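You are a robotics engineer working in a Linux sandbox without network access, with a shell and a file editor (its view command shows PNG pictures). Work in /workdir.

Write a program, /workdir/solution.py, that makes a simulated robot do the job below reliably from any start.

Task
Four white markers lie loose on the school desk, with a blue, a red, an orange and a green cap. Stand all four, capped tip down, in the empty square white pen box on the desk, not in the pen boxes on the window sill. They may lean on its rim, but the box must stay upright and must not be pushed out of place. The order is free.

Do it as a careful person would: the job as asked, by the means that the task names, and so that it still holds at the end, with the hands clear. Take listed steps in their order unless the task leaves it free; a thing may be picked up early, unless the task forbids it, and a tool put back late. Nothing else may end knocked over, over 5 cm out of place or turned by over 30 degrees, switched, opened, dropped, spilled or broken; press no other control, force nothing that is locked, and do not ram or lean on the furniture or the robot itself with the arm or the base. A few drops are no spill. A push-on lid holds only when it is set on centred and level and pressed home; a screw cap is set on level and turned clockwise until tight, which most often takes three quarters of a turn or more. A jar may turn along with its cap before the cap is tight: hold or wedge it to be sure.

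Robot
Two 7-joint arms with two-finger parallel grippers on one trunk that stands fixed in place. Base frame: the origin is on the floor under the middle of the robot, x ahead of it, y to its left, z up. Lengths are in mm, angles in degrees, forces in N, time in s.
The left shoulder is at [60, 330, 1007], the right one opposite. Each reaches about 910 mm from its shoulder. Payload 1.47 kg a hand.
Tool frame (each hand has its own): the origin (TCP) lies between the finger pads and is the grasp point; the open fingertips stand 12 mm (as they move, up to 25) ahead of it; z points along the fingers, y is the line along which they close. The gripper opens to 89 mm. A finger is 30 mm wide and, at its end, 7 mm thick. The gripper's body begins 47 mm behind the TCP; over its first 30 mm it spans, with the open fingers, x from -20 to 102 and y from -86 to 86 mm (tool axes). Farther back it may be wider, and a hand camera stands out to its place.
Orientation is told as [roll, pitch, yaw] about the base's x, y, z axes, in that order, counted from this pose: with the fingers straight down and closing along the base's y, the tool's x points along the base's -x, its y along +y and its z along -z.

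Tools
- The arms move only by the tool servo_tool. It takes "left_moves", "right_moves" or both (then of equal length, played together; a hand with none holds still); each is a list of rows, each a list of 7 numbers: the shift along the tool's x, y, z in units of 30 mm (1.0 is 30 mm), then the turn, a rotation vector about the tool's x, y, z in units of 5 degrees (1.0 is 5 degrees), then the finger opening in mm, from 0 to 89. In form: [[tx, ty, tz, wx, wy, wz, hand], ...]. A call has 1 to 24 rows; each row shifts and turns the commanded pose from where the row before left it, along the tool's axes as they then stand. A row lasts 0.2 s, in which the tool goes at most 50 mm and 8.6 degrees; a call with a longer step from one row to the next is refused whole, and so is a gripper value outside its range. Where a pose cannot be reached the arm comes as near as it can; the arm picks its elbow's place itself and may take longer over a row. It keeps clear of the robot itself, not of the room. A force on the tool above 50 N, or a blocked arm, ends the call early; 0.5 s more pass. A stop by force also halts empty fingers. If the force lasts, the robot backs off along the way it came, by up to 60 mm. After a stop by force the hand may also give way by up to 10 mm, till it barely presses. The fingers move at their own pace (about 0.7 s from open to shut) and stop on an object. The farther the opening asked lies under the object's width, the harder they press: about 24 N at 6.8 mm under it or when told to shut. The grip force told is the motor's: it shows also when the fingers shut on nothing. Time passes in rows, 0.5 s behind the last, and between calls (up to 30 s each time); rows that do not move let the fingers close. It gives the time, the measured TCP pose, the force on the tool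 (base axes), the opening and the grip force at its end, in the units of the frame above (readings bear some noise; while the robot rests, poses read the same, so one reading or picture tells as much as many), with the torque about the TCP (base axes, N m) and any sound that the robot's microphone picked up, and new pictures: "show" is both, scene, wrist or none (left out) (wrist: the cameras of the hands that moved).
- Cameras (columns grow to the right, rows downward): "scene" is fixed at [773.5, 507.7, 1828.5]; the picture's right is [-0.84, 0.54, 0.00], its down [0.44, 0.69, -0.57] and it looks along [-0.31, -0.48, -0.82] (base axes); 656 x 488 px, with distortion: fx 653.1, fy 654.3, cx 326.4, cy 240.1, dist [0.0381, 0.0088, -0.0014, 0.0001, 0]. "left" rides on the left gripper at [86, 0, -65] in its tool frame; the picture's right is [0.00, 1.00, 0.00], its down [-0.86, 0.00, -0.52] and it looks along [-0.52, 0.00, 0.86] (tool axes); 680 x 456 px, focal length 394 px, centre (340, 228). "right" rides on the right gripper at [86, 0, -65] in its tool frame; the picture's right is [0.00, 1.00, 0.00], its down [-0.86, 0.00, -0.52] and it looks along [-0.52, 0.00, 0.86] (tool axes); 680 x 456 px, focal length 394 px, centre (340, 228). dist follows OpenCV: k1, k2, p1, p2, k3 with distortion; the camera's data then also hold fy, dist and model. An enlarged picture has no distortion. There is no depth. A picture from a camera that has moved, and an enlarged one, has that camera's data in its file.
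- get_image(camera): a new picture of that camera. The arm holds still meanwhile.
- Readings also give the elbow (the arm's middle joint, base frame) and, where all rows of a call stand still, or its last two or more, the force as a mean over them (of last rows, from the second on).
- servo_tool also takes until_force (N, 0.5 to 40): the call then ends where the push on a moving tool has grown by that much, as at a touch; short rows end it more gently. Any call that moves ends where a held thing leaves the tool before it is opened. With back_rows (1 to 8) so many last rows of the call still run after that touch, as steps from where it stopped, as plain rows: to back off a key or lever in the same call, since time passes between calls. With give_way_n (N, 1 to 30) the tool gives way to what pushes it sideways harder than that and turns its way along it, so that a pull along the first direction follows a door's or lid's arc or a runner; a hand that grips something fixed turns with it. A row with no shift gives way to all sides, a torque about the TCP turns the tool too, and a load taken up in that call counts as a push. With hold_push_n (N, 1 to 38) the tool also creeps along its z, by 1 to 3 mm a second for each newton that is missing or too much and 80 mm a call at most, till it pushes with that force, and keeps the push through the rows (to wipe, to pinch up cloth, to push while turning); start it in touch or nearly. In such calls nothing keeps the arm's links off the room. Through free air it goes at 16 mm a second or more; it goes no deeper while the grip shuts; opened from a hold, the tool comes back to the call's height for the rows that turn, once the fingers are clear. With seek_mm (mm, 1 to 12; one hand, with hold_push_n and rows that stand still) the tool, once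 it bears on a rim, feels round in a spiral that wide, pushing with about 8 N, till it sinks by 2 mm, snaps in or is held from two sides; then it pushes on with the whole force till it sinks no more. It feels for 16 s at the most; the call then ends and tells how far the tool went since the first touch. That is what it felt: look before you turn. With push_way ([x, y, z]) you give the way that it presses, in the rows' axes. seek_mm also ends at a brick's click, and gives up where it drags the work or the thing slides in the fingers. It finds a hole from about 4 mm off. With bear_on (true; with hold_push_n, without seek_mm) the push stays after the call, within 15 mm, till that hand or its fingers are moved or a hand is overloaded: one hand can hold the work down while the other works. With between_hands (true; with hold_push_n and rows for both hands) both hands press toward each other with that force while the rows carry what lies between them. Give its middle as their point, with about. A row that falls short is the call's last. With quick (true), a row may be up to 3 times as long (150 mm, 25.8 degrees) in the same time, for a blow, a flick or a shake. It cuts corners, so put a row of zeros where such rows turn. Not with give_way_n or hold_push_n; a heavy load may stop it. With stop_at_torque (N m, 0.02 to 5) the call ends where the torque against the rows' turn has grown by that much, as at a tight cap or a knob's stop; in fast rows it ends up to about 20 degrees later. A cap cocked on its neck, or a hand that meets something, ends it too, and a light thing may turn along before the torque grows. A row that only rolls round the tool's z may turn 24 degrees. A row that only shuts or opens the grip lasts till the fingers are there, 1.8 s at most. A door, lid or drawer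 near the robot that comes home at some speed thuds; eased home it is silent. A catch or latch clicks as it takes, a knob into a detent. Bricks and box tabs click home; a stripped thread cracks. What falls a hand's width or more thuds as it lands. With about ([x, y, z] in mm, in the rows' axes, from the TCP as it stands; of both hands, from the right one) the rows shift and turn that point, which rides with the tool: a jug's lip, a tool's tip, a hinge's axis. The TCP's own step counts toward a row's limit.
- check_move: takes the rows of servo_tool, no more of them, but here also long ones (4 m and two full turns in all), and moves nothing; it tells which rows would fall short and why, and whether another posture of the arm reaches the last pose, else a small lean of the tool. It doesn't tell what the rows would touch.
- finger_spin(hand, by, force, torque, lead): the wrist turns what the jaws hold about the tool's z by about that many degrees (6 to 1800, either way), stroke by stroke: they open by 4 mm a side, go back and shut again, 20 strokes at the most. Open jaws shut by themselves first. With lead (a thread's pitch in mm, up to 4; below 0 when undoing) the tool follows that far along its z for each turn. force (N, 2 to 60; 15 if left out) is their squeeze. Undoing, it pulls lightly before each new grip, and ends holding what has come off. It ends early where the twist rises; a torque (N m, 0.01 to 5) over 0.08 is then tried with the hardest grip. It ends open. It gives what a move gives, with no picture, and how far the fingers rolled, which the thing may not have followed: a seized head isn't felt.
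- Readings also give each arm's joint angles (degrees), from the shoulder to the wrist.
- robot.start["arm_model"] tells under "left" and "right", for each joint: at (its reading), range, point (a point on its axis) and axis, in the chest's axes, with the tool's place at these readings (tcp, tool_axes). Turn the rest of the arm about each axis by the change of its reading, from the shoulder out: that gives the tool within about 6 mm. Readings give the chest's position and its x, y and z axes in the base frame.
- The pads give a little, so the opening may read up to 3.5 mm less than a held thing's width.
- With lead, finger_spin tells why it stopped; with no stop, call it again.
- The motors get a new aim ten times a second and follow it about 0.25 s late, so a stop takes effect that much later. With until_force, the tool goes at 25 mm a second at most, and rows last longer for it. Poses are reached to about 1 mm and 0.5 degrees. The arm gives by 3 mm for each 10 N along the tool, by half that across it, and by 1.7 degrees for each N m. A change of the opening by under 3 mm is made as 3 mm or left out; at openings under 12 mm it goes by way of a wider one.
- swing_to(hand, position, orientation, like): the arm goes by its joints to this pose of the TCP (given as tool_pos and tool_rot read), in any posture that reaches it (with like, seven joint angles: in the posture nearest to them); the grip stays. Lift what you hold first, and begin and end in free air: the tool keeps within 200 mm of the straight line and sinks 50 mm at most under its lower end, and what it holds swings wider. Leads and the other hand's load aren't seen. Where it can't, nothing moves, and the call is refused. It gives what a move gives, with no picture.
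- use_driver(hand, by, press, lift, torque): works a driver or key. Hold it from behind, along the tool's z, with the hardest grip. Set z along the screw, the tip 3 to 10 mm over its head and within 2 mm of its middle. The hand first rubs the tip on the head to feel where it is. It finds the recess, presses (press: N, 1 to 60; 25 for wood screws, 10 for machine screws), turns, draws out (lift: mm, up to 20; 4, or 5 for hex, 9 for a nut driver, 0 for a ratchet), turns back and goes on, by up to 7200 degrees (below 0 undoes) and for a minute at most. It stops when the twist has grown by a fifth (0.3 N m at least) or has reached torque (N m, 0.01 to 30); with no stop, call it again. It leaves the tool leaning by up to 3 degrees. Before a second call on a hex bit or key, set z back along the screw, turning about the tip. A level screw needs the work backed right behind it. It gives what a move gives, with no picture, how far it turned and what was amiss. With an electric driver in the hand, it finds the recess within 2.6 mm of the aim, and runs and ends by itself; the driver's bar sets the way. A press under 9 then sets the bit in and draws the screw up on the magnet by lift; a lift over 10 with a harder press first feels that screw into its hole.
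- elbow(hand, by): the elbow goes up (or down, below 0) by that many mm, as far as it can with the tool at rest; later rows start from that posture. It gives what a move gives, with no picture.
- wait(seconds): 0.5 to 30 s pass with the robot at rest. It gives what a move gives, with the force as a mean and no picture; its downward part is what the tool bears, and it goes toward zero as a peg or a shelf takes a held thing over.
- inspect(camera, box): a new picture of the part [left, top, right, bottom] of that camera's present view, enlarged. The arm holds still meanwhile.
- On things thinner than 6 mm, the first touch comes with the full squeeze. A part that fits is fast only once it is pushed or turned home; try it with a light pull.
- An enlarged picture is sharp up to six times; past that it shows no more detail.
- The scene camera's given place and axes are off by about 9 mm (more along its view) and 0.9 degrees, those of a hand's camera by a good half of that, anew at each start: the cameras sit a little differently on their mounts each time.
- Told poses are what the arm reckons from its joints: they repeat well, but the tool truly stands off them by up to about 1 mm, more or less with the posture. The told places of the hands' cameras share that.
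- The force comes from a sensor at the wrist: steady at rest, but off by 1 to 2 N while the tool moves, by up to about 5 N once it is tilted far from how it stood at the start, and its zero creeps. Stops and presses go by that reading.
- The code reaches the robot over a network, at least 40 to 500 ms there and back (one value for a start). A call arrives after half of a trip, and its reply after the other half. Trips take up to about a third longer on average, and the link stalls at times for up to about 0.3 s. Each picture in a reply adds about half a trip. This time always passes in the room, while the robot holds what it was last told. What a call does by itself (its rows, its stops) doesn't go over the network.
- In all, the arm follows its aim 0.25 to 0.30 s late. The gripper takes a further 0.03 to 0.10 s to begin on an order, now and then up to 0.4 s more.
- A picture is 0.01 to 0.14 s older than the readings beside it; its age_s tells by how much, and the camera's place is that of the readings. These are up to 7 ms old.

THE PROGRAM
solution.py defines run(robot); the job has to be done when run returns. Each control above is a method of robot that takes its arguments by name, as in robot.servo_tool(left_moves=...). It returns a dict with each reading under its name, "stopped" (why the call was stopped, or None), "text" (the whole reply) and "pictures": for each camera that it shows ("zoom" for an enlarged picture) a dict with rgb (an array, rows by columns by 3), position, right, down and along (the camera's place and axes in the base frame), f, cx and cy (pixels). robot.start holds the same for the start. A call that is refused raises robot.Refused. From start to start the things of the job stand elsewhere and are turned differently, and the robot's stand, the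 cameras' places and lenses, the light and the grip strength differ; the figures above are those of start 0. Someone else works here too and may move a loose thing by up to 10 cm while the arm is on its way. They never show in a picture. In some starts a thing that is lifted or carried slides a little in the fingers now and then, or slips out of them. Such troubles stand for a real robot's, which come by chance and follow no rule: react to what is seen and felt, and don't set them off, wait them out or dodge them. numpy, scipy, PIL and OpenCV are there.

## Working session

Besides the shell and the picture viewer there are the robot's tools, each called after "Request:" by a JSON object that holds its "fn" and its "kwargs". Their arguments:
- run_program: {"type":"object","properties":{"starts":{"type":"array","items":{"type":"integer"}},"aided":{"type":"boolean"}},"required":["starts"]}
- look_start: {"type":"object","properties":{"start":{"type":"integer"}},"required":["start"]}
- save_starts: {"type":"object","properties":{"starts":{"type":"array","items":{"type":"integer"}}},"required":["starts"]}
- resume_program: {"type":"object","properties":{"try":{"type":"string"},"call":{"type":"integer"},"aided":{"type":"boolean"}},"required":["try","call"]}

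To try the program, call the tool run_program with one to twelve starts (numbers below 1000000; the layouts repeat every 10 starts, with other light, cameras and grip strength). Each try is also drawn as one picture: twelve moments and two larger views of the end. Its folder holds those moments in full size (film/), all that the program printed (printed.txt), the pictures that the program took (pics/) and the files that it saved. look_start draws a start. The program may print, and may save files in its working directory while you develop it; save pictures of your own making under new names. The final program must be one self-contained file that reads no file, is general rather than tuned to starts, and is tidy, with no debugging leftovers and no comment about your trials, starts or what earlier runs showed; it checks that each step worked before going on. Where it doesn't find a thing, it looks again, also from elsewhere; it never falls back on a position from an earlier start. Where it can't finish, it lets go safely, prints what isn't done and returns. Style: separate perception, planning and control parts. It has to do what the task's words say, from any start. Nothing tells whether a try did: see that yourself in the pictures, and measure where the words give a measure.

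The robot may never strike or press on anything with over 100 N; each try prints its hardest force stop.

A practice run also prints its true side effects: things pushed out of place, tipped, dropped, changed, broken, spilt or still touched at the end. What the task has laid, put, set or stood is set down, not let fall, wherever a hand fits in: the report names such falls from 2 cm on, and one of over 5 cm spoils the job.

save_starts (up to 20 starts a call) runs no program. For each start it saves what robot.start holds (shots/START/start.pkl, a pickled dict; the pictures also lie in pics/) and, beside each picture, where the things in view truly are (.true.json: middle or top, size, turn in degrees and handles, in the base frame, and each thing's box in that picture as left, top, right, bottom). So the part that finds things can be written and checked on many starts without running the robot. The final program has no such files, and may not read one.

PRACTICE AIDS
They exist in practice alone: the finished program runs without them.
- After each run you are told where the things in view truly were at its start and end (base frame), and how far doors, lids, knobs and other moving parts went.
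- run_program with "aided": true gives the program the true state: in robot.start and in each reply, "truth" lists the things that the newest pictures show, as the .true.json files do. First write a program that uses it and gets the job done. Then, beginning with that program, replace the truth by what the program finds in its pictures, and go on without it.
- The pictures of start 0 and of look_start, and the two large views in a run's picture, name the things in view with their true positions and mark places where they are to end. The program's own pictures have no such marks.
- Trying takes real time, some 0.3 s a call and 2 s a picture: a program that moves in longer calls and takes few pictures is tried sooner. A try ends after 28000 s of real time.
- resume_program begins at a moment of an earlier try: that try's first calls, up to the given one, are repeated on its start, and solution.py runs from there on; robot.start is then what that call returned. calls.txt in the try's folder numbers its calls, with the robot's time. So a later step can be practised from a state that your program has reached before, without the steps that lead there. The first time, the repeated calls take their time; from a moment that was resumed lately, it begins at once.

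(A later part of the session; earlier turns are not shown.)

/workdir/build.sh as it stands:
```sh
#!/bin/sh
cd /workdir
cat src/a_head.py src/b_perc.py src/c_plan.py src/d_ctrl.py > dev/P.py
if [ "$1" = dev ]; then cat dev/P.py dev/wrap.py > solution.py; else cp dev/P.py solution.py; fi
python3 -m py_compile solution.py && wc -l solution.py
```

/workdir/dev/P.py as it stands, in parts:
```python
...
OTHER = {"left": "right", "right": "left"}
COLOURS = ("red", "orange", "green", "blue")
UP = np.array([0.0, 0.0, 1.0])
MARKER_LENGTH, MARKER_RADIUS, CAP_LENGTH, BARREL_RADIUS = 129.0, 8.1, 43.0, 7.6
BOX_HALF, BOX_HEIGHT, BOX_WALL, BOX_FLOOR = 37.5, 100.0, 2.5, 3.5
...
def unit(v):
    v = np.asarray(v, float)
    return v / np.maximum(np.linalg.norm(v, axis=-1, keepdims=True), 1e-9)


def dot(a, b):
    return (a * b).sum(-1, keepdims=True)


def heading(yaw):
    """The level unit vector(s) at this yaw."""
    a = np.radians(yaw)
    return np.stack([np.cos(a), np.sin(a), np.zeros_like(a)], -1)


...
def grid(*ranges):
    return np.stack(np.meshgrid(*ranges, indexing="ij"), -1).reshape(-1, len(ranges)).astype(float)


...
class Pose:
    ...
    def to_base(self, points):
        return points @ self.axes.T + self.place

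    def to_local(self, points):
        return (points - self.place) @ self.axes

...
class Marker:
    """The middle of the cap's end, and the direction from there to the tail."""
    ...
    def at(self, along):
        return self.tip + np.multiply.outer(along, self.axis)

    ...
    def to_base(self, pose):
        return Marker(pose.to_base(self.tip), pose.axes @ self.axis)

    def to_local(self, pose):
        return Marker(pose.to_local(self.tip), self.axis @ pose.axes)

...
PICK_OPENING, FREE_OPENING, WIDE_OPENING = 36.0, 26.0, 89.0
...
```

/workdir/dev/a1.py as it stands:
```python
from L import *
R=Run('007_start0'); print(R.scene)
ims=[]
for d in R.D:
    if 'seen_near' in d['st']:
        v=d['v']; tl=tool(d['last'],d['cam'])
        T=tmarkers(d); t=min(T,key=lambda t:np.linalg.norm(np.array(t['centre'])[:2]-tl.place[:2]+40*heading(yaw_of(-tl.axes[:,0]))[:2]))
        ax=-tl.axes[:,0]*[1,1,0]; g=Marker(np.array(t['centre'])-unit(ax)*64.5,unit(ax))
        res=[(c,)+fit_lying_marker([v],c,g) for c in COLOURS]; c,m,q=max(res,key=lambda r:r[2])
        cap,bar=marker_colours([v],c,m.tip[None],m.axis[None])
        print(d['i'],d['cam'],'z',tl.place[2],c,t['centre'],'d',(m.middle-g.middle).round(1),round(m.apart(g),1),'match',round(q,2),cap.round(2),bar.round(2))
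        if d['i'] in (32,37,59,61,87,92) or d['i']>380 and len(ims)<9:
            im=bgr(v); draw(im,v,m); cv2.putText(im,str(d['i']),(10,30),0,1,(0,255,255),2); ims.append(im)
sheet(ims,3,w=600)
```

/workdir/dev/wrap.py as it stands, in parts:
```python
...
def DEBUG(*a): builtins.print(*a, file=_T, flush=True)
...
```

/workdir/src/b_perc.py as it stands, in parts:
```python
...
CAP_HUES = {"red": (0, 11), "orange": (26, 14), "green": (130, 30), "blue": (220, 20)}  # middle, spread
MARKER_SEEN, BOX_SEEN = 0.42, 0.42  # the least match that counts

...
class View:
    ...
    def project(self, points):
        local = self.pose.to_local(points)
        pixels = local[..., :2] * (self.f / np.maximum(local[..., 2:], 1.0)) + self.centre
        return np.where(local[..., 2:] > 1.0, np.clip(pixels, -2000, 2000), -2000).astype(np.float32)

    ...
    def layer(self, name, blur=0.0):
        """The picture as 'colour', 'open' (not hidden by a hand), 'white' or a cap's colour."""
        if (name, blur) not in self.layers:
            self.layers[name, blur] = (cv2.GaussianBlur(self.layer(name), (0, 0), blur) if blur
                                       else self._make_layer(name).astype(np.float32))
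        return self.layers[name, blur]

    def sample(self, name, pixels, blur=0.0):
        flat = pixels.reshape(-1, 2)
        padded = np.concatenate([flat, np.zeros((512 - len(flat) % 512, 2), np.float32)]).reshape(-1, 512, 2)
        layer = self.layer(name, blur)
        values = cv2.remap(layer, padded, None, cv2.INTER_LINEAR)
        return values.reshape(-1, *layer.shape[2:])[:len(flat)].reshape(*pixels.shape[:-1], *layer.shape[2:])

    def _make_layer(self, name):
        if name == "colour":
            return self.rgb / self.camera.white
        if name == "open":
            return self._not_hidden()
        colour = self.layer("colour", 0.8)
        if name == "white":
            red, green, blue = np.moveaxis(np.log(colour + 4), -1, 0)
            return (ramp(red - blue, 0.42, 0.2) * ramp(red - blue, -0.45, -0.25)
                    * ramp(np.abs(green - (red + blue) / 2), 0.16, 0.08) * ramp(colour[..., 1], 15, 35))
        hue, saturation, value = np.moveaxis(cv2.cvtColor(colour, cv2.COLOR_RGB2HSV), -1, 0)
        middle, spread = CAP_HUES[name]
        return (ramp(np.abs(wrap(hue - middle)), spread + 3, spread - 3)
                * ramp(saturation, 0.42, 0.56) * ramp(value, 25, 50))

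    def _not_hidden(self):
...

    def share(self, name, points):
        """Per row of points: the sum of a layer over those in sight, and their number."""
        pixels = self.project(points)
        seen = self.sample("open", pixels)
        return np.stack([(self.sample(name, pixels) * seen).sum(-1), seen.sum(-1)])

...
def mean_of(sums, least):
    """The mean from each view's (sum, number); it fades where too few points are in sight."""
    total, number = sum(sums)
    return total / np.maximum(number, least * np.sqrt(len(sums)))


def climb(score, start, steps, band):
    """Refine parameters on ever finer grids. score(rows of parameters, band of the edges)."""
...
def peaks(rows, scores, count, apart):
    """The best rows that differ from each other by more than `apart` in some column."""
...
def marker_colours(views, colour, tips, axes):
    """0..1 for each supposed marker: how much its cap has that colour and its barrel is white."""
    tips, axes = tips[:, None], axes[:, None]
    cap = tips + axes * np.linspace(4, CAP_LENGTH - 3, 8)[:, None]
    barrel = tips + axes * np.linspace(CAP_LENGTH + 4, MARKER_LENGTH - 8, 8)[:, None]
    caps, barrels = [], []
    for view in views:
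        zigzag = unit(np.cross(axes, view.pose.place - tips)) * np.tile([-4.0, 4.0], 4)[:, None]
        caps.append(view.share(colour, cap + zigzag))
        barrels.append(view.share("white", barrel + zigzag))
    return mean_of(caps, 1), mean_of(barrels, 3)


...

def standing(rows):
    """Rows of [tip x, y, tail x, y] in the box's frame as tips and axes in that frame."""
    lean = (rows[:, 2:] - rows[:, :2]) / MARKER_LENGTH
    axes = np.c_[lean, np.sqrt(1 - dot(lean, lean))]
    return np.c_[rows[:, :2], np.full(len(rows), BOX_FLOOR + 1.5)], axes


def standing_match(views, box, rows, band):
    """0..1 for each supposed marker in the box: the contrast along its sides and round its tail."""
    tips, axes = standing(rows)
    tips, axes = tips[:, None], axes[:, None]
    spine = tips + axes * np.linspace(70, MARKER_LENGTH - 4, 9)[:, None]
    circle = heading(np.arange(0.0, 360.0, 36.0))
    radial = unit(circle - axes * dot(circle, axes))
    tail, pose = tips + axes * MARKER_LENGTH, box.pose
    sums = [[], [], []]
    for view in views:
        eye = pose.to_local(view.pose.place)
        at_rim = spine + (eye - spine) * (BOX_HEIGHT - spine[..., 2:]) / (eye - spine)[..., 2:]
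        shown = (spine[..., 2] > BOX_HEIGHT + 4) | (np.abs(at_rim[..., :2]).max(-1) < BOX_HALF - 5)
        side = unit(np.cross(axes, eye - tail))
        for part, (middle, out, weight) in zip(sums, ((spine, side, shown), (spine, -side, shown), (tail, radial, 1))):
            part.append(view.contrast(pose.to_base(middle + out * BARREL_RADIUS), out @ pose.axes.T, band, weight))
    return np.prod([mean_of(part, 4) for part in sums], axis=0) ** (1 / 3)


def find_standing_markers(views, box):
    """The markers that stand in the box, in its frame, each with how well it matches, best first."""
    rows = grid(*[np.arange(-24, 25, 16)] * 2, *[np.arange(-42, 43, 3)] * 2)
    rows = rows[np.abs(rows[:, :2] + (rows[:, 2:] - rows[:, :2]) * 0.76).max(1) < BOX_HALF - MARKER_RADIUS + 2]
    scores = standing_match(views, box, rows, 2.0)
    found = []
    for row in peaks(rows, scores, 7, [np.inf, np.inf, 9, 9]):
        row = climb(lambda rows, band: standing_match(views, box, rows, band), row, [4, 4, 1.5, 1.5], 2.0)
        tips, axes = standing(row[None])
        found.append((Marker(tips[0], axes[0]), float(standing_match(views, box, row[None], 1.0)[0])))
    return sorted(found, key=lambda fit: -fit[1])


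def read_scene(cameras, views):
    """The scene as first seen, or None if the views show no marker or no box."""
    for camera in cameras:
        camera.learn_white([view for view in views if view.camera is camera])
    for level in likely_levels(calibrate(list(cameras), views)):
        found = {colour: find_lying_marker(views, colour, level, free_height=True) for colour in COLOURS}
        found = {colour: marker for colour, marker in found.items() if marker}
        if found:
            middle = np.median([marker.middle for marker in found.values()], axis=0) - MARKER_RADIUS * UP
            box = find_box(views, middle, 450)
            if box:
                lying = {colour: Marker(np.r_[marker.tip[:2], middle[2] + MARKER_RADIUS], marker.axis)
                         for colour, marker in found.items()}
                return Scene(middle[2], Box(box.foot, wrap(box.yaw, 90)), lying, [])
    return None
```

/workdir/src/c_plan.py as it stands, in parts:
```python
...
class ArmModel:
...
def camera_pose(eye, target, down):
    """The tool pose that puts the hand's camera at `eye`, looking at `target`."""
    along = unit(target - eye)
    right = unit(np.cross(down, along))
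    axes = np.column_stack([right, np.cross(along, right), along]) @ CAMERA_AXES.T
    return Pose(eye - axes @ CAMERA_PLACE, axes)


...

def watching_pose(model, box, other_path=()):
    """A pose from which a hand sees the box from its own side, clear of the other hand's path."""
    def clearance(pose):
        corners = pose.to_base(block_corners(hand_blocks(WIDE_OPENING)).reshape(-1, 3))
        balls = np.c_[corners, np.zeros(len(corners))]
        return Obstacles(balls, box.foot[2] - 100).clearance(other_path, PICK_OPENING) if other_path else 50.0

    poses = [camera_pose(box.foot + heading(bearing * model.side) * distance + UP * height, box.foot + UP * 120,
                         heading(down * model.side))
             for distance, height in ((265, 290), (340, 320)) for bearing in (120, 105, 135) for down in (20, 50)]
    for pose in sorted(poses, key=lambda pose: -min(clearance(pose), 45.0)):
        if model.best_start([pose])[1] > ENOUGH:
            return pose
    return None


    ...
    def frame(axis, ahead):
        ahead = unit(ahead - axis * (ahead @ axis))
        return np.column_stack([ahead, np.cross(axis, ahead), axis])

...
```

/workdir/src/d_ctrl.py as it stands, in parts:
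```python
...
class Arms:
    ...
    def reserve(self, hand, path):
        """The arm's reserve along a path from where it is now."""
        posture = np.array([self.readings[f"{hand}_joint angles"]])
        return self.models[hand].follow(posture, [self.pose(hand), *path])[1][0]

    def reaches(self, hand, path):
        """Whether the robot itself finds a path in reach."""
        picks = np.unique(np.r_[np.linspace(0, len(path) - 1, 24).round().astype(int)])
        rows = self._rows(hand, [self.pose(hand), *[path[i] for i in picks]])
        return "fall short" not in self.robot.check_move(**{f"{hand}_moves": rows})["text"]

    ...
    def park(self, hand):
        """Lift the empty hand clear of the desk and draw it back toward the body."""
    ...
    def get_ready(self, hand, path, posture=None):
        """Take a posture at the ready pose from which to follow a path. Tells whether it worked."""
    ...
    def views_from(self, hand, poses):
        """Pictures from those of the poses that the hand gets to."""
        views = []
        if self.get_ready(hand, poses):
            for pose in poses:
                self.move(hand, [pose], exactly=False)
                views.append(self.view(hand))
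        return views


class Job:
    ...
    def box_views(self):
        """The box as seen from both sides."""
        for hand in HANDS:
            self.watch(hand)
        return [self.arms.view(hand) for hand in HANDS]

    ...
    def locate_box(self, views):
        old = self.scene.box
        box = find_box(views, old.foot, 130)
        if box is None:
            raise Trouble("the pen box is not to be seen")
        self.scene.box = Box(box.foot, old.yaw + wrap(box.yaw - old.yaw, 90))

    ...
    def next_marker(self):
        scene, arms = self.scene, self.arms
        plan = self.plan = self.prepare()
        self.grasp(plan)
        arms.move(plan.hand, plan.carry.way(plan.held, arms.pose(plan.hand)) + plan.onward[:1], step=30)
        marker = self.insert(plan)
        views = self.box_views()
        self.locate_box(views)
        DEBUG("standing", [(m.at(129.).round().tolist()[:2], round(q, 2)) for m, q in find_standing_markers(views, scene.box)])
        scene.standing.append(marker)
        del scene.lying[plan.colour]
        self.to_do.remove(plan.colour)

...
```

View /workdir/dev/m.png

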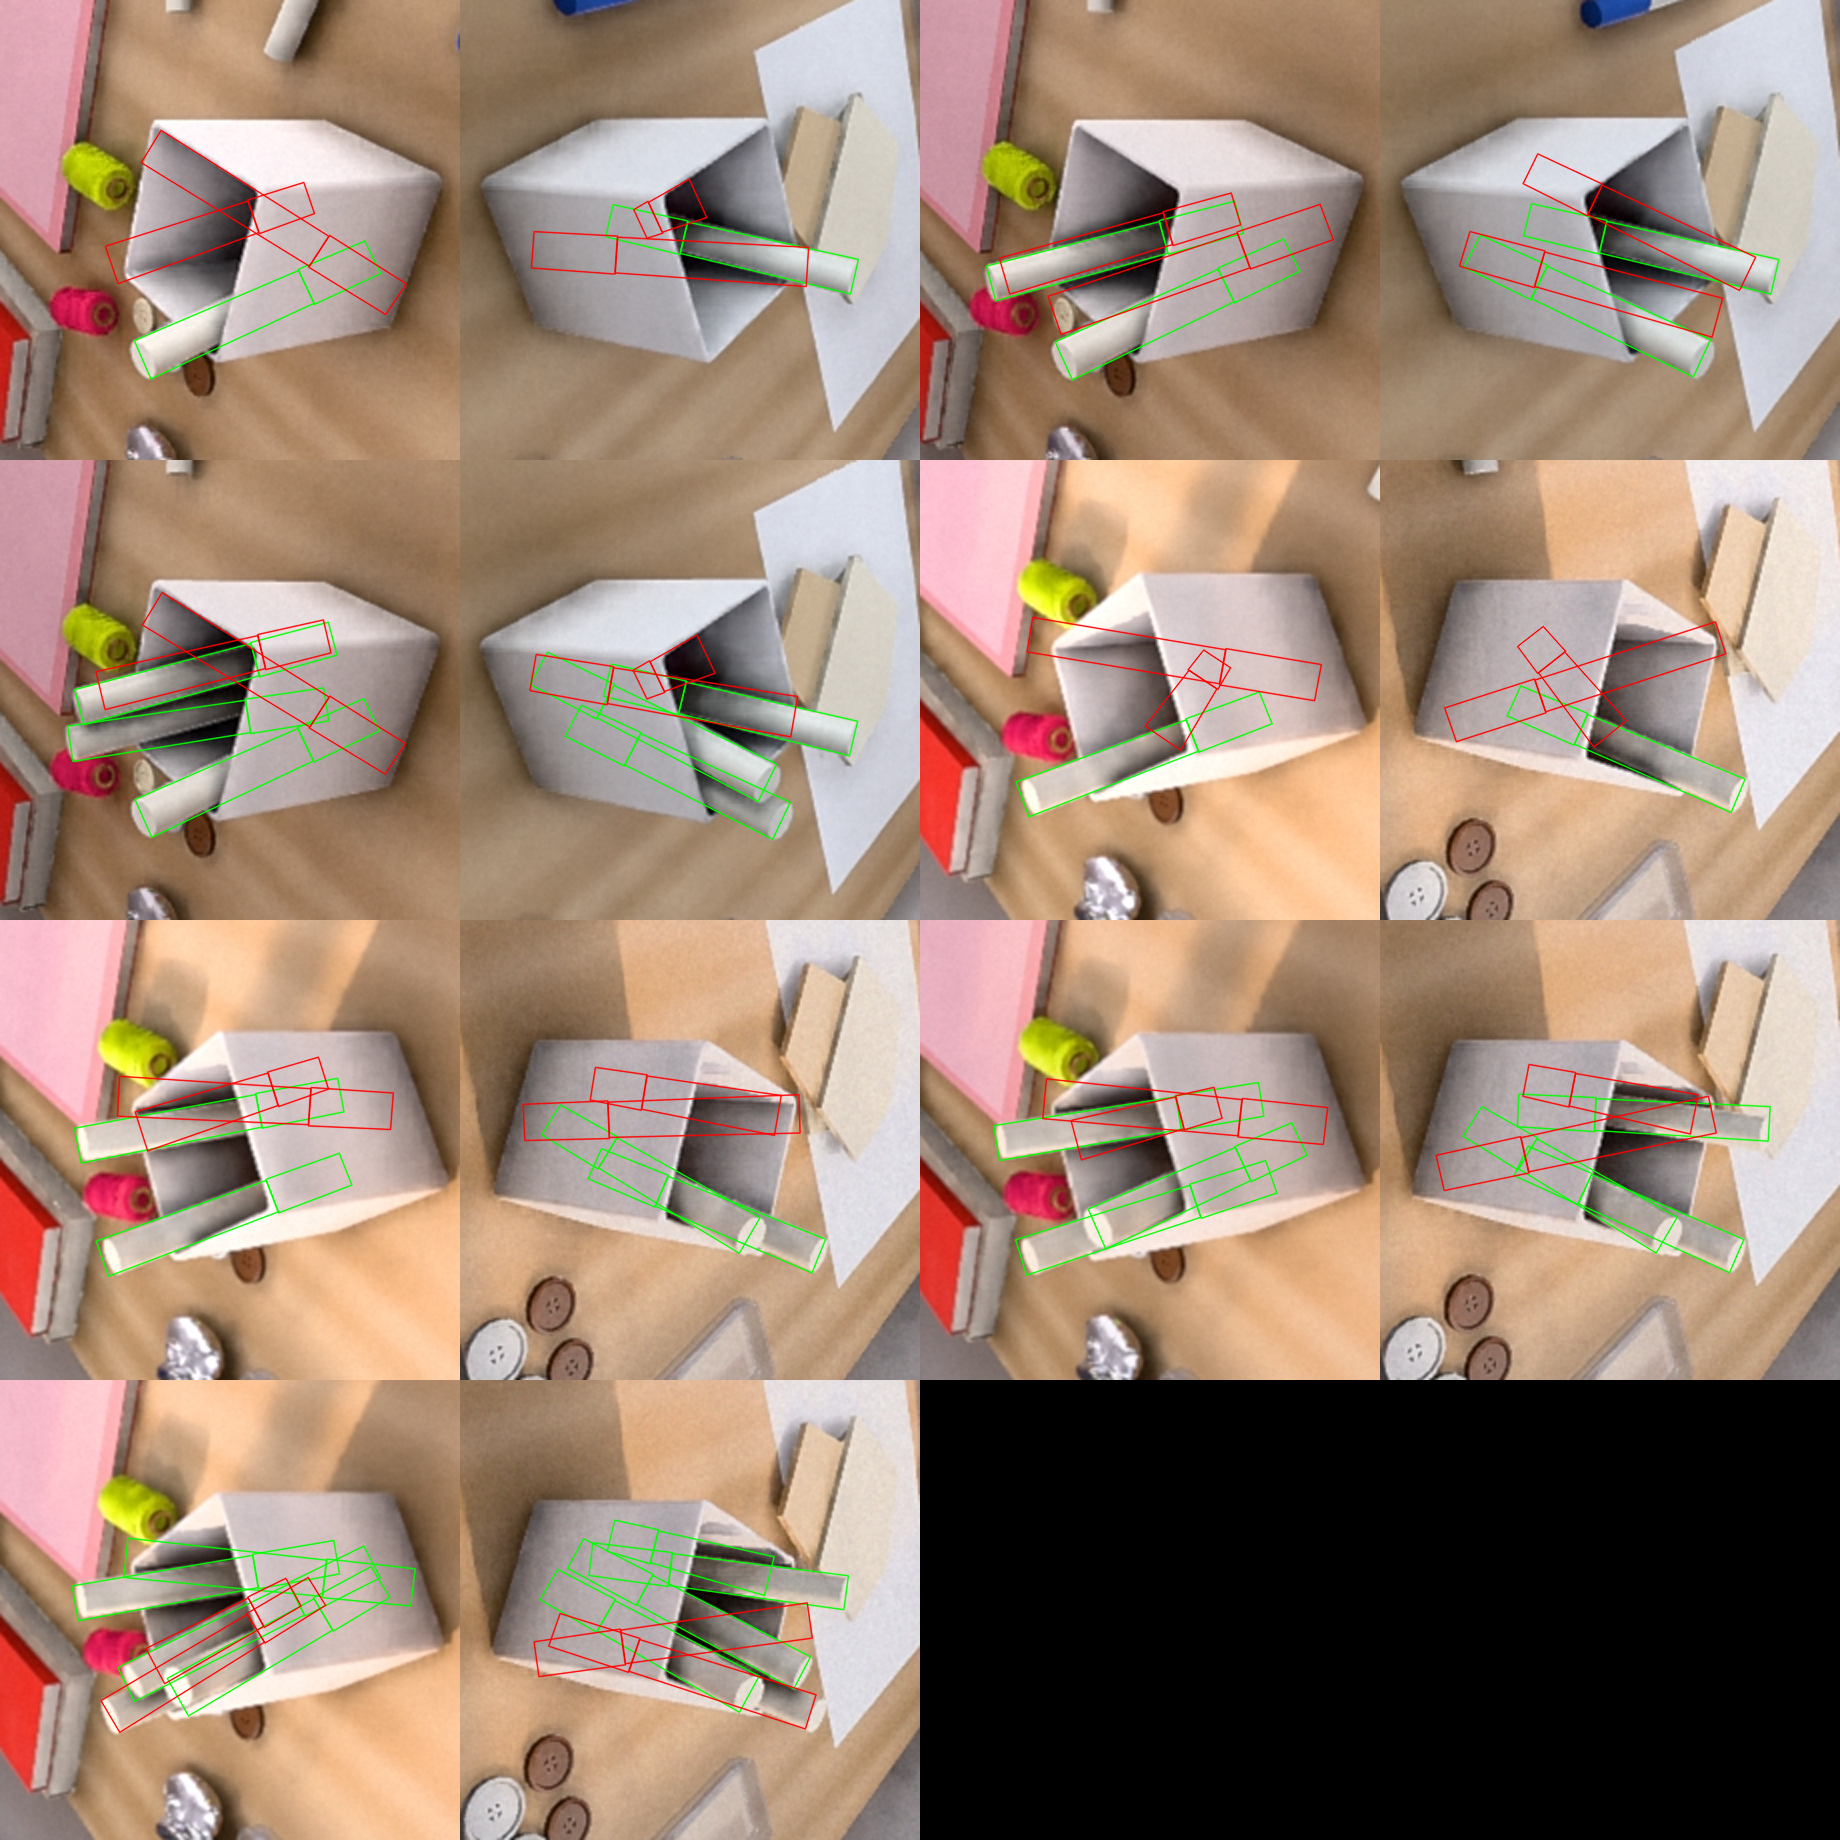

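```bash
cd /workdir; python3 - <<'EOF'
import re
p='src/b_perc.py'; s=open(p).read()
s=s.replace('''        """The picture as 'colour', 'open' (not hidden by a hand), 'white' or a cap's colour."""''','''        """The picture as 'colour', 'lines', 'open' (not hidden by a hand), 'white' or a cap's colour."""''')
s=s.replace('''        if name == "open":
            return self._not_hidden()
''','''        if name == "open":
            return self._not_hidden()
        if name == "lines":
            return self._lines()
''')
s=s.replace('''    def share(self, name, points):''','''    def _lines(self):
        """Edges that stand out from their surroundings, as vectors at twice their normal's angle."""
        shade = np.log(self.layer("colour", 0.6) + 25)
        dx, dy = cv2.Scharr(shade, -1, 1, 0) / 32, cv2.Scharr(shade, -1, 0, 1) / 32
        strength = np.sqrt((dx * dx + dy * dy).sum(-1)) + 1e-6
        usual = strength + cv2.GaussianBlur(strength, (0, 0), 3) + 0.01
        return np.dstack([(dx * dx - dy * dy).sum(-1), (2 * dx * dy).sum(-1)]) * (1.4 / strength / usual)[..., None]

    def alignment(self, points, ways, blur, weight):
        """Per row of edge points: how well lines in the picture run their ways, summed, and their number."""
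        pixels = self.project(points)
        x, y = np.moveaxis(unit(self.project(points + ways) - pixels), -1, 0)
        lines, seen = self.sample("lines", pixels, blur), self.sample("open", pixels) * weight
        fit = lines[..., 0] * (y * y - x * x) - lines[..., 1] * 2 * x * y
        return np.stack([(fit * seen).sum(-1), seen.sum(-1)])

    def share(self, name, points):''')
s=s.replace('''    """0..1 for each supposed marker: how much its cap has that colour and its barrel is white."""
    tips, axes = tips[:, None], axes[:, None]
    cap = tips + axes * np.linspace(4, CAP_LENGTH - 3, 8)[:, None]
    barrel = tips + axes * np.linspace(CAP_LENGTH + 4, MARKER_LENGTH - 8, 8)[:, None]''','''    """0..1 for each supposed marker: its cap has that colour where in sight, and its barrel is white."""
    tips, axes = tips[:, None], axes[:, None]
    cap = tips + axes * np.linspace(4, CAP_LENGTH - 6, 8)[:, None]
    barrel = tips + axes * np.linspace(CAP_LENGTH + 6, MARKER_LENGTH - 10, 8)[:, None]''')
s=s.replace('''    return mean_of(caps, 1), mean_of(barrels, 3)''','''    coloured, number = sum(caps)
    return (coloured + 0.5) / (number + 0.5), mean_of(barrels, 3)''')
a=s.index('\ndef standing(rows):'); b=s.index('def read_scene')
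s=s[:a]+'''def standing(rows):
    """Rows of [tip x, y, tail x, y] in the box's frame as tips and axes in that frame."""
    lean = (rows[:, 2:] - rows[:, :2]) / MARKER_LENGTH
    axes = np.c_[lean, np.sqrt(1 - dot(lean, lean))]
    return np.c_[rows[:, :2], np.full(len(rows), BOX_FLOOR + 1.5)], axes


def in_sight(points, eye, markers):
    """Which points, given in the box's frame, are hidden neither by its walls nor by these markers."""
    rays = unit(points - eye)
    at_rim = eye + rays * (BOX_HEIGHT - eye[2]) / rays[..., 2:]
    shown = (points[..., 2] > BOX_HEIGHT + 4) | (np.abs(at_rim[..., :2]).max(-1) < BOX_HALF - 5)
    for marker in markers:
        slant, start = rays @ marker.axis, marker.tip - eye
        along = (slant * (rays @ start) - start @ marker.axis) / (1 - slant ** 2 + 1e-9)
        nearest = marker.at(np.clip(along, 0, MARKER_LENGTH - 3))
        shown &= np.linalg.norm(np.cross(nearest - eye, rays), axis=-1) > BARREL_RADIUS + 2
    return shown


def standing_match(views, box, rows, others, lowest, blur):
    """0..1 for each supposed marker in the box: lines along both its sides and round its tail."""
    tips, axes = standing(rows)
    tips, axes = tips[:, None], axes[:, None]
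    spine, tail = tips + axes * np.linspace(lowest, MARKER_LENGTH - 3, 10)[:, None], tips + axes * MARKER_LENGTH
    circle = heading(np.arange(0.0, 360.0, 30.0))
    radial = unit(circle - axes * dot(circle, axes))
    pose, parts = box.pose, [[], [], []]
    for view in views:
        eye = pose.to_local(view.pose.place)
        side = unit(np.cross(axes, eye - tail)) * BARREL_RADIUS
        outline = ((spine + side, axes), (spine - side, axes), (tail + radial * BARREL_RADIUS, np.cross(axes, radial)))
        for part, (points, ways) in zip(parts, outline):
            part.append(view.alignment(pose.to_base(points), ways @ pose.axes.T, blur, in_sight(points, eye, others)))
    return np.prod([mean_of(part, 7).clip(0.01) for part in parts], axis=0) ** (1 / 3)


def find_standing_markers(views, box):
    """The markers that stand in the box, in its frame. Each one found is left out of the next search."""
    rows = grid(*[np.arange(-24, 25, 16)] * 2, *[np.arange(-44, 45, 2.5)] * 2)
    rows = rows[np.abs(rows[:, :2] + (rows[:, 2:] - rows[:, :2]) * 0.76).max(1) < BOX_HALF - MARKER_RADIUS + 3]
    found = []

    def score(rows, band):
        return standing_match(views, box, rows, found, 70, 0.8 * (band > 1))

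    while len(found) < len(COLOURS):
        guesses = peaks(rows, standing_match(views, box, rows, found, 95, 1.5), 4, [np.inf, np.inf, 6, 6])
        fits = np.array([climb(score, guess, [4, 4, 1, 1], 2.0) for guess in guesses])
        matches = score(fits, 0.0)
        if matches.max() < STANDING_SEEN:
            break
        tips, axes = standing(fits)
        found.append(Marker(tips[matches.argmax()], axes[matches.argmax()]))
    return found


'''+s[b:]
s=s.replace("MARKER_SEEN, BOX_SEEN = 0.42, 0.42 ","MARKER_SEEN, BOX_SEEN, STANDING_SEEN = 0.42, 0.38, 0.48 ")
open(p,'w').write(s)

p='src/c_plan.py'; s=open(p).read()
s=s.replace('''def watching_pose(''','''def overhead_poses(model, box):
    """Views into the box from its side, half-way up and from above."""
    return [camera_pose(box.foot + heading(130 * model.side) * distance + UP * height, box.foot + UP * 80,
                        heading(60 * model.side)) for distance, height in ((130, 320), (15, 330))]


def watching_pose(''')
open(p,'w').write(s)

p='src/d_ctrl.py'; s=open(p).read()
s=s.replace('''        views = self.box_views()
        self.locate_box(views)
        DEBUG("standing", [(m.at(129.).round().tolist()[:2], round(q, 2)) for m, q in find_standing_markers(views, scene.box)])
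''','''        arms.park(plan.hand)
        other = OTHER[plan.hand]
        views = [arms.view(other)] + arms.views_from(other, overhead_poses(arms.models[other], scene.box))
        self.locate_box(views)
''')
open(p,'w').write(s)
EOF
./build.sh dev; cd dev; python3 a1.py | awk '{print}' | tail -32
```

```text
1357 solution.py
117 left z 893.6 blue [537.0, 85.0, 728.0] d [-1.4  0.8  0. ] 1.9 match 0.73 [1.] [1.]
119 left z 772.3 blue [559.0, 151.0, 728.0] d [ -4.9 -10.9   0. ] 12.0 match 0.69 [1.] [1.]
143 right z 884.3 orange [507.0, -66.0, 728.0] d [ 1.2 -1.2  0. ] 2.0 match 0.72 [1.] [1.]
145 right z 773.3 red [507.0, -66.0, 728.0] d [ 1.9 -2.1  0. ] 3.0 match 0.69 [1.] [1.]
150 right z 749.4 orange [507.0, -67.0, 728.0] d [ 1.  -1.5  0. ] 1.8 match 0.73 [1.] [1.]
172 left z 894.4 blue [559.0, 151.0, 728.0] d [-0.6  0.8  0. ] 1.0 match 0.74 [1.] [1.]
174 left z 771.4 red [559.0, 151.0, 728.0] d [-0.6 -0.4  0. ] 0.8 match 0.65 [1.] [1.]
179 left z 747.7 red [559.0, 151.0, 728.0] d [-1.1  1.   0. ] 1.6 match 0.77 [1.] [1.]
204 left z 894.3 blue [559.0, 151.0, 728.0] d [-0.8  0.4  0. ] 1.2 match 0.74 [1.] [1.]
206 left z 771.3 red [559.0, 151.0, 728.0] d [-1.1  0.6  0. ] 1.5 match 0.67 [1.] [1.]
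230 left z 893.1 blue [559.0, 151.0, 728.0] d [-0.8  0.6  0. ] 1.1 match 0.74 [1.] [1.]
232 left z 771.6 red [559.0, 151.0, 728.0] d [-1.   1.1  0. ] 1.6 match 0.67 [1.] [1.]
237 left z 747.8 red [559.0, 150.0, 728.0] d [-1.5 -1.2  0. ] 2.0 match 0.66 [1.] [1.]
262 left z 894.7 blue [558.0, 150.0, 728.0] d [-0.8  0.6  0. ] 1.3 match 0.74 [1.] [1.]
264 left z 771.8 red [558.0, 150.0, 728.0] d [-0.8  0.4  0. ] 0.9 match 0.64 [1.] [1.]
269 left z 747.5 red [557.0, 150.0, 728.0] d [-0.8  0.2  0. ] 1.2 match 0.77 [1.] [1.]
294 left z 892.5 blue [557.0, 150.0, 728.0] d [-0.5  0.2  0. ] 0.9 match 0.74 [1.] [1.]
296 left z 773.4 red [557.0, 150.0, 728.0] d [-0.8  0.8  0. ] 1.2 match 0.67 [1.] [1.]
301 left z 747.6 red [557.0, 150.0, 728.0] d [-1.1  0.4  0. ] 1.6 match 0.65 [1.] [1.]
326 left z 893.6 blue [557.0, 150.0, 728.0] d [-0.8  0.4  0. ] 1.1 match 0.74 [1.] [1.]
328 left z 771.7 red [557.0, 150.0, 728.0] d [-0.9 -0.5  0. ] 1.2 match 0.66 [1.] [1.]
333 left z 747.9 red [557.0, 150.0, 728.0] d [-1.4  0.6  0. ] 1.7 match 0.77 [1.] [1.]
359 right z 894.1 green [509.0, -192.0, 728.0] d [ 1.4 -0.1  0. ] 1.6 match 0.73 [1.] [1.]
361 right z 772.6 red [509.0, -192.0, 728.0] d [ 1.9 -0.8  0. ] 2.3 match 0.64 [1.] [1.]
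385 right z 893.3 green [509.0, -192.0, 728.0] d [ 1.4 -0.4  0. ] 1.7 match 0.73 [1.] [1.]
387 right z 772.3 red [509.0, -192.0, 728.0] d [ 1.2 -0.8  0. ] 1.7 match 0.64 [1.] [1.]
411 right z 893.9 green [509.0, -192.0, 728.0] d [ 1.9 -0.4  0. ] 2.0 match 0.73 [1.] [1.]
413 right z 771.4 red [509.0, -192.0, 728.0] d [ 1.5 -0.8  0. ] 1.7 match 0.63 [1.] [1.]
437 right z 893.1 green [509.0, -192.0, 728.0] d [ 1.5 -0.2  0. ] 1.6 match 0.73 [1.] [1.]
439 right z 772.9 red [509.0, -192.0, 728.0] d [ 0.9 -0.8  0. ] 1.4 match 0.64 [1.] [1.]
463 right z 893.9 green [509.0, -192.0, 728.0] d [ 1.5 -0.4  0. ] 1.8 match 0.73 [1.] [1.]
465 right z 771.9 red [509.0, -192.0, 728.0] d [ 1.4 -0.8  0. ] 1.6 match 0.63 [1.] [1.]
```

```bash
cd /workdir; python3 - <<'EOF'
p='src/d_ctrl.py'; s=open(p).read()
s=s.replace('''        """Pictures from those of the poses that the hand gets to."""
        views = []
        if self.get_ready(hand, poses):''','''        """Pictures from these poses, if the hand, which has to be high up already, gets to them."""
        views = []
        self.openings[hand] = WIDE_OPENING
        if self.reserve(hand, poses) > 0 and self.reaches(hand, poses) or self.get_ready(hand, poses):''')
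open(p,'w').write(s)
EOF
./build.sh dev
```

```text
1358 solution.py
```

Request:
{"fn": "run_program", "kwargs": {"starts": [0,1,2,3,5,6,7,8,9,14], "aided": true}}

```text
start 0: the program ran to its end; ended at 289 s after 157 calls; force stops 0; side effects: none; picture: runs/008_start0/film.png
truly, at the start (base frame, mm): marker middle [537.0, 85.0, 728.0], turned -4.0 degrees; white pen box middle [628.0, -8.0, 770.0], turned 91.0 degrees; marker middle [507.0, 2.0, 728.0], turned -6.0 degrees; marker middle [507.0, -66.0, 728.0], turned -6.0 degrees; marker middle [509.0, -192.0, 728.0], turned 9.0 degrees; pink paper middle [630.0, -380.0, 732.0], its own corners [[488.0, -283.0, 732.0], [492.0, -483.0, 732.0], [772.0, -478.0, 732.0], [768.0, -278.0, 732.0]], 100% lying open; pink folder middle [625.0, -380.0, 726.0], turned -88.0 degrees; twine reel middle [692.0, -215.0, 736.0], turned -86.0 degrees
truly, at the end (base frame, mm): marker middle [648.0, -30.0, 788.0], turned 2.0 degrees; white pen box middle [629.0, -9.0, 770.0], turned 91.0 degrees; marker middle [647.0, 15.0, 789.0], turned -2.0 degrees; marker middle [628.0, -31.0, 788.0], turned 2.0 degrees; marker middle [627.0, 12.0, 788.0], turned -10.0 degrees; pink paper middle [630.0, -380.0, 732.0], its own corners [[488.0, -283.0, 732.0], [492.0, -483.0, 732.0], [772.0, -478.0, 732.0], [768.0, -278.0, 732.0]], 100% lying open; pink folder middle [625.0, -380.0, 726.0], turned -88.0 degrees; twine reel middle [692.0, -215.0, 736.0], turned -86.0 degrees
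truly, parts that move: lamp shade turns from -50 (shut) to 50 (open) degrees: 0 at the start, 0 to 0 on the way, 0 at the end
[289.2] All four markers stand cap down in the pen box.

start 1: the program ran to its end; ended at 277 s after 140 calls; force stops 0; side effects: none; picture: runs/008_start1/film.png
truly, at the start (base frame, mm): marker middle [587.0, 85.0, 728.0], turned -4.0 degrees; white pen box middle [745.0, 2.0, 770.0], turned 84.0 degrees; marker middle [557.0, 2.0, 728.0], turned -6.0 degrees; marker middle [557.0, -66.0, 728.0], turned -6.0 degrees; marker middle [559.0, -192.0, 728.0], turned 9.0 degrees
truly, at the end (base frame, mm): marker middle [768.0, 24.0, 789.0], turned -7.0 degrees; white pen box middle [747.0, 2.0, 770.0], turned 85.0 degrees; marker middle [763.0, -21.0, 788.0], turned 4.0 degrees; marker middle [743.0, -19.0, 788.0], turned 4.0 degrees; marker middle [748.0, 24.0, 788.0], turned -10.0 degrees
truly, parts that move: lamp shade turns from -50 (shut) to 50 (open) degrees: 0 at the start, 0 to 0 on the way, 0 at the end; clear bead case lid turns from 0 (shut) to 105 (open) degrees: -0 at the start, -0 to -0 on the way, -0 at the end
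[276.3] All four markers stand cap down in the pen box.

start 2: the program ran to its end; ended at 244 s after 139 calls; force stops 0; side effects: none; picture: runs/008_start2/film.png
truly, at the start (base frame, mm): marker middle [587.0, 85.0, 728.0], turned -4.0 degrees; white pen box middle [773.0, -22.0, 770.0], turned -2.0 degrees; marker middle [557.0, 2.0, 728.0], turned -6.0 degrees; marker middle [557.0, -66.0, 728.0], turned -6.0 degrees; marker middle [559.0, -192.0, 728.0], turned 9.0 degrees
truly, at the end (base frame, mm): marker middle [795.0, 0.0, 789.0], turned -3.0 degrees; white pen box middle [774.0, -22.0, 770.0], turned -2.0 degrees; marker middle [792.0, -45.0, 788.0], turned -2.0 degrees; marker middle [773.0, -43.0, 788.0], turned 4.0 degrees; marker middle [775.0, 0.0, 788.0], turned -10.0 degrees
truly, parts that move: lamp shade turns from -50 (shut) to 50 (open) degrees: 0 at the start, 0 to 0 on the way, 0 at the end; clear bead case lid turns from 0 (shut) to 105 (open) degrees: -0 at the start, -0 to -0 on the way, -0 at the end
[243.9] All four markers stand cap down in the pen box.

start 3: the program ran to its end; ended at 264 s after 142 calls; force stops 0; side effects: none; picture: runs/008_start3/film.png
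truly, at the start (base frame, mm): marker middle [587.0, 135.0, 728.0], turned -4.0 degrees; white pen box middle [723.0, 50.0, 770.0], turned -43.0 degrees; marker middle [557.0, 52.0, 728.0], turned -6.0 degrees; marker middle [557.0, -16.0, 728.0], turned -6.0 degrees; marker middle [559.0, -142.0, 728.0], turned 9.0 degrees; pink paper middle [680.0, -330.0, 732.0], its own corners [[538.0, -233.0, 732.0], [542.0, -433.0, 732.0], [822.0, -428.0, 732.0], [818.0, -228.0, 732.0]], 100% lying open; pink folder middle [675.0, -330.0, 726.0], turned -88.0 degrees
truly, at the end (base frame, mm): marker middle [755.0, 51.0, 789.0], turned 2.0 degrees; white pen box middle [725.0, 50.0, 770.0], turned -43.0 degrees; marker middle [724.0, 23.0, 788.0], turned 0.0 degrees; marker middle [721.0, 79.0, 789.0], turned 2.0 degrees; marker middle [728.0, 51.0, 787.0], turned 2.0 degrees; pink paper middle [680.0, -330.0, 732.0], its own corners [[538.0, -233.0, 732.0], [542.0, -433.0, 732.0], [822.0, -428.0, 732.0], [818.0, -228.0, 732.0]], 100% lying open; pink folder middle [675.0, -330.0, 726.0], turned -88.0 degrees
truly, parts that move: lamp shade turns from -50 (shut) to 50 (open) degrees: 0 at the start, 0 to 0 on the way, 0 at the end; clear bead case lid turns from 0 (shut) to 105 (open) degrees: -0 at the start, -0 to -0 on the way, -0 at the end
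[263.8] All four markers stand cap down in the pen box.

start 5: the program ran to its end; ended at 296 s after 166 calls; force stops 0; side effects: none; picture: runs/008_start5/film.png
truly, at the start (base frame, mm): marker middle [637.0, 85.0, 728.0], turned -4.0 degrees; white pen box middle [741.0, -4.0, 770.0], turned 130.0 degrees; marker middle [607.0, 2.0, 728.0], turned -6.0 degrees; marker middle [607.0, -66.0, 728.0], turned -6.0 degrees; marker middle [609.0, -192.0, 728.0], turned 9.0 degrees
truly, at the end (base frame, mm): marker middle [738.0, -34.0, 789.0], turned 9.0 degrees; white pen box middle [744.0, -5.0, 770.0], turned 130.0 degrees; marker middle [773.0, -7.0, 789.0], turned -4.0 degrees; marker middle [743.0, 25.0, 788.0], turned 3.0 degrees; marker middle [751.0, -13.0, 786.0], turned -10.0 degrees
truly, parts that move: clear bead case lid turns from 0 (shut) to 105 (open) degrees: -0 at the start, -0 to -0 on the way, -0 at the end; lamp shade turns from -50 (shut) to 50 (open) degrees: 0 at the start, 0 to 0 on the way, 0 at the end
[107.5] Looking again: the blue marker does not lie where it was seen.
[296.2] All four markers stand cap down in the pen box.

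start 6: the program ran to its end; ended at 239 s after 139 calls; force stops 0; side effects: none; picture: runs/008_start6/film.png
truly, at the start (base frame, mm): marker middle [637.0, 185.0, 728.0], turned -4.0 degrees; white pen box middle [759.0, 90.0, 770.0], turned 29.0 degrees; marker middle [607.0, 102.0, 728.0], turned -6.0 degrees; marker middle [607.0, 34.0, 728.0], turned -6.0 degrees; marker middle [609.0, -92.0, 728.0], turned 9.0 degrees
truly, at the end (base frame, mm): marker middle [766.0, 120.0, 789.0], turned 9.0 degrees; white pen box middle [761.0, 90.0, 770.0], turned 29.0 degrees; marker middle [790.0, 82.0, 789.0], turned -9.0 degrees; marker middle [749.0, 62.0, 789.0], turned -2.0 degrees; marker middle [768.0, 95.0, 785.0], turned -11.0 degrees
truly, parts that move: lamp shade turns from -50 (shut) to 50 (open) degrees: 0 at the start, 0 to 0 on the way, 0 at the end; clear bead case lid turns from 0 (shut) to 105 (open) degrees: -0 at the start, -0 to -0 on the way, -0 at the end
[238.4] All four markers stand cap down in the pen box.

start 7: the program ran to its end; ended at 261 s after 139 calls; force stops 0; side effects: none; picture: runs/008_start7/film.png
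truly, at the start (base frame, mm): marker middle [587.0, 135.0, 728.0], turned -4.0 degrees; white pen box middle [704.0, 23.0, 770.0], turned -179.0 degrees; marker middle [557.0, 52.0, 728.0], turned -6.0 degrees; marker middle [557.0, -16.0, 728.0], turned -6.0 degrees; marker middle [559.0, -142.0, 728.0], turned 9.0 degrees
truly, at the end (base frame, mm): marker middle [705.0, 2.0, 788.0], turned -3.0 degrees; white pen box middle [706.0, 23.0, 770.0], turned -179.0 degrees; marker middle [724.0, 46.0, 789.0], turned -1.0 degrees; marker middle [725.0, 1.0, 789.0], turned 2.0 degrees; marker middle [704.0, 44.0, 788.0], turned -10.0 degrees; pink paper middle [680.0, -330.0, 732.0], its own corners [[538.0, -233.0, 732.0], [542.0, -433.0, 732.0], [822.0, -428.0, 732.0], [818.0, -228.0, 732.0]], 100% lying open; pink folder middle [675.0, -330.0, 726.0], turned -88.0 degrees
truly, parts that move: lamp shade turns from -50 (shut) to 50 (open) degrees: 0 at the start, 0 to 0 on the way, 0 at the end; clear bead case lid turns from 0 (shut) to 105 (open) degrees: -0 at the start, -0 to -0 on the way, -0 at the end
[260.5] All four markers stand cap down in the pen box.

start 8: the program ran to its end; ended at 496 s after 292 calls; force stops 0; side effects: none; picture: runs/008_start8/film.png
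truly, at the start (base frame, mm): marker middle [537.0, 185.0, 728.0], turned -4.0 degrees; white pen box middle [630.0, 21.0, 770.0], turned -96.0 degrees; marker middle [507.0, 102.0, 728.0], turned -6.0 degrees; marker middle [507.0, 34.0, 728.0], turned -6.0 degrees; marker middle [509.0, -92.0, 728.0], turned 9.0 degrees
truly, at the end (base frame, mm): marker middle [628.0, -1.0, 788.0], turned 11.0 degrees; white pen box middle [631.0, 21.0, 770.0], turned -95.0 degrees; marker middle [584.0, 90.0, 728.0], turned 74.0 degrees; marker middle [653.0, 41.0, 789.0], turned -2.0 degrees; marker middle [648.0, -4.0, 789.0], turned 4.0 degrees; pink paper middle [630.0, -280.0, 732.0], its own corners [[488.0, -183.0, 732.0], [492.0, -383.0, 732.0], [772.0, -378.0, 732.0], [768.0, -178.0, 732.0]], 100% lying open; pink folder middle [625.0, -280.0, 726.0], turned -88.0 degrees
truly, parts that move: lamp shade turns from -50 (shut) to 50 (open) degrees: 0 at the start, 0 to 0 on the way, 0 at the end
[115.0] Looking again: the red marker does not lie where it was seen.
[271.6] Looking again: no marker can be taken where it lies.
[292.8] Looking again: no marker can be taken where it lies.
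[311.3] Looking again: no marker can be taken where it lies.
[328.8] Looking again: no marker can be taken where it lies.
[346.5] Looking again: no marker can be taken where it lies.
[365.3] Looking again: no marker can be taken where it lies.
[383.0] Looking again: no marker can be taken where it lies.
[403.9] Looking again: no marker can be taken where it lies.
[423.1] Looking again: no marker can be taken where it lies.
[440.7] Looking again: no marker can be taken where it lies.
[459.6] Looking again: no marker can be taken where it lies.
[477.1] Looking again: no marker can be taken where it lies.
[495.5] Not done: the red marker(s) are not known to stand in the pen box.

start 9: the program ran to its end; ended at 293 s after 139 calls; force stops 0; side effects: none; picture: runs/008_start9/film.png
truly, at the start (base frame, mm): marker middle [637.0, 185.0, 728.0], turned -4.0 degrees; white pen box middle [730.0, 30.0, 770.0], turned 91.0 degrees; marker middle [607.0, 102.0, 728.0], turned -6.0 degrees; marker middle [607.0, 34.0, 728.0], turned -6.0 degrees; marker middle [609.0, -92.0, 728.0], turned 9.0 degrees
truly, at the end (base frame, mm): marker middle [729.0, 52.0, 788.0], turned 10.0 degrees; white pen box middle [731.0, 29.0, 770.0], turned 91.0 degrees; marker middle [752.0, 8.0, 789.0], turned 1.0 degrees; marker middle [751.0, 53.0, 789.0], turned -1.0 degrees; marker middle [729.0, 9.0, 788.0], turned -7.0 degrees
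truly, parts that move: lamp shade turns from -50 (shut) to 50 (open) degrees: 0 at the start, 0 to 0 on the way, 0 at the end
[292.3] All four markers stand cap down in the pen box.

start 14: the program ran to its end; ended at 693 s after 456 calls; force stops 0; side effects: none; picture: runs/008_start14/film.png
truly, at the start (base frame, mm): marker middle [587.0, 136.0, 728.0], turned -4.0 degrees; white pen box middle [714.0, 15.0, 770.0], turned -133.0 degrees; marker middle [557.0, 52.0, 728.0], turned -6.0 degrees; marker middle [557.0, -16.0, 728.0], turned -6.0 degrees; marker middle [559.0, -142.0, 728.0], turned 9.0 degrees
truly, at the end (base frame, mm): marker middle [590.0, 181.0, 784.0], turned 0.0 degrees; white pen box middle [715.0, 16.0, 770.0], turned -133.0 degrees; marker middle [598.0, -24.0, 728.0], turned 79.0 degrees; marker middle [745.0, 17.0, 789.0], turned 4.0 degrees; marker middle [711.0, -14.0, 788.0], turned -9.0 degrees; pink paper middle [680.0, -330.0, 732.0], its own corners [[538.0, -232.0, 732.0], [542.0, -432.0, 732.0], [822.0, -428.0, 732.0], [818.0, -228.0, 732.0]], 100% lying open; pink folder middle [675.0, -330.0, 726.0], turned -88.0 degrees
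truly, parts that move: clear bead case lid turns from 0 (shut) to 105 (open) degrees: -0 at the start, -0 to -0 on the way, -0 at the end; lamp shade turns from -50 (shut) to 50 (open) degrees: 0 at the start, 0 to 0 on the way, 0 at the end; stapler arm turns from 0 (shut) to 16 (open) degrees: -0 at the start, -0 to -0 on the way, -0 at the end
[113.2] Looking again: the red marker does not lie where it was seen.
[163.2] Looking again: the marker is no longer between the fingers.
[236.6] Looking again: the marker is no longer between the fingers.
[344.8] Looking again: no marker can be taken where it lies.
[376.1] Looking again: no marker can be taken where it lies.
[408.0] Looking again: no marker can be taken where it lies.
[440.4] Looking again: no marker can be taken where it lies.
[471.1] Looking again: no marker can be taken where it lies.
[502.7] Looking again: no marker can be taken where it lies.
[534.9] Looking again: no marker can be taken where it lies.
[569.7] Looking again: no marker can be taken where it lies.
[601.8] Looking again: no marker can be taken where it lies.
[631.0] Looking again: no marker can be taken where it lies.
[662.1] Looking again: no marker can be taken where it lies.
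[693.1] Not done: the red, blue marker(s) are not known to stand in the pen box.
```

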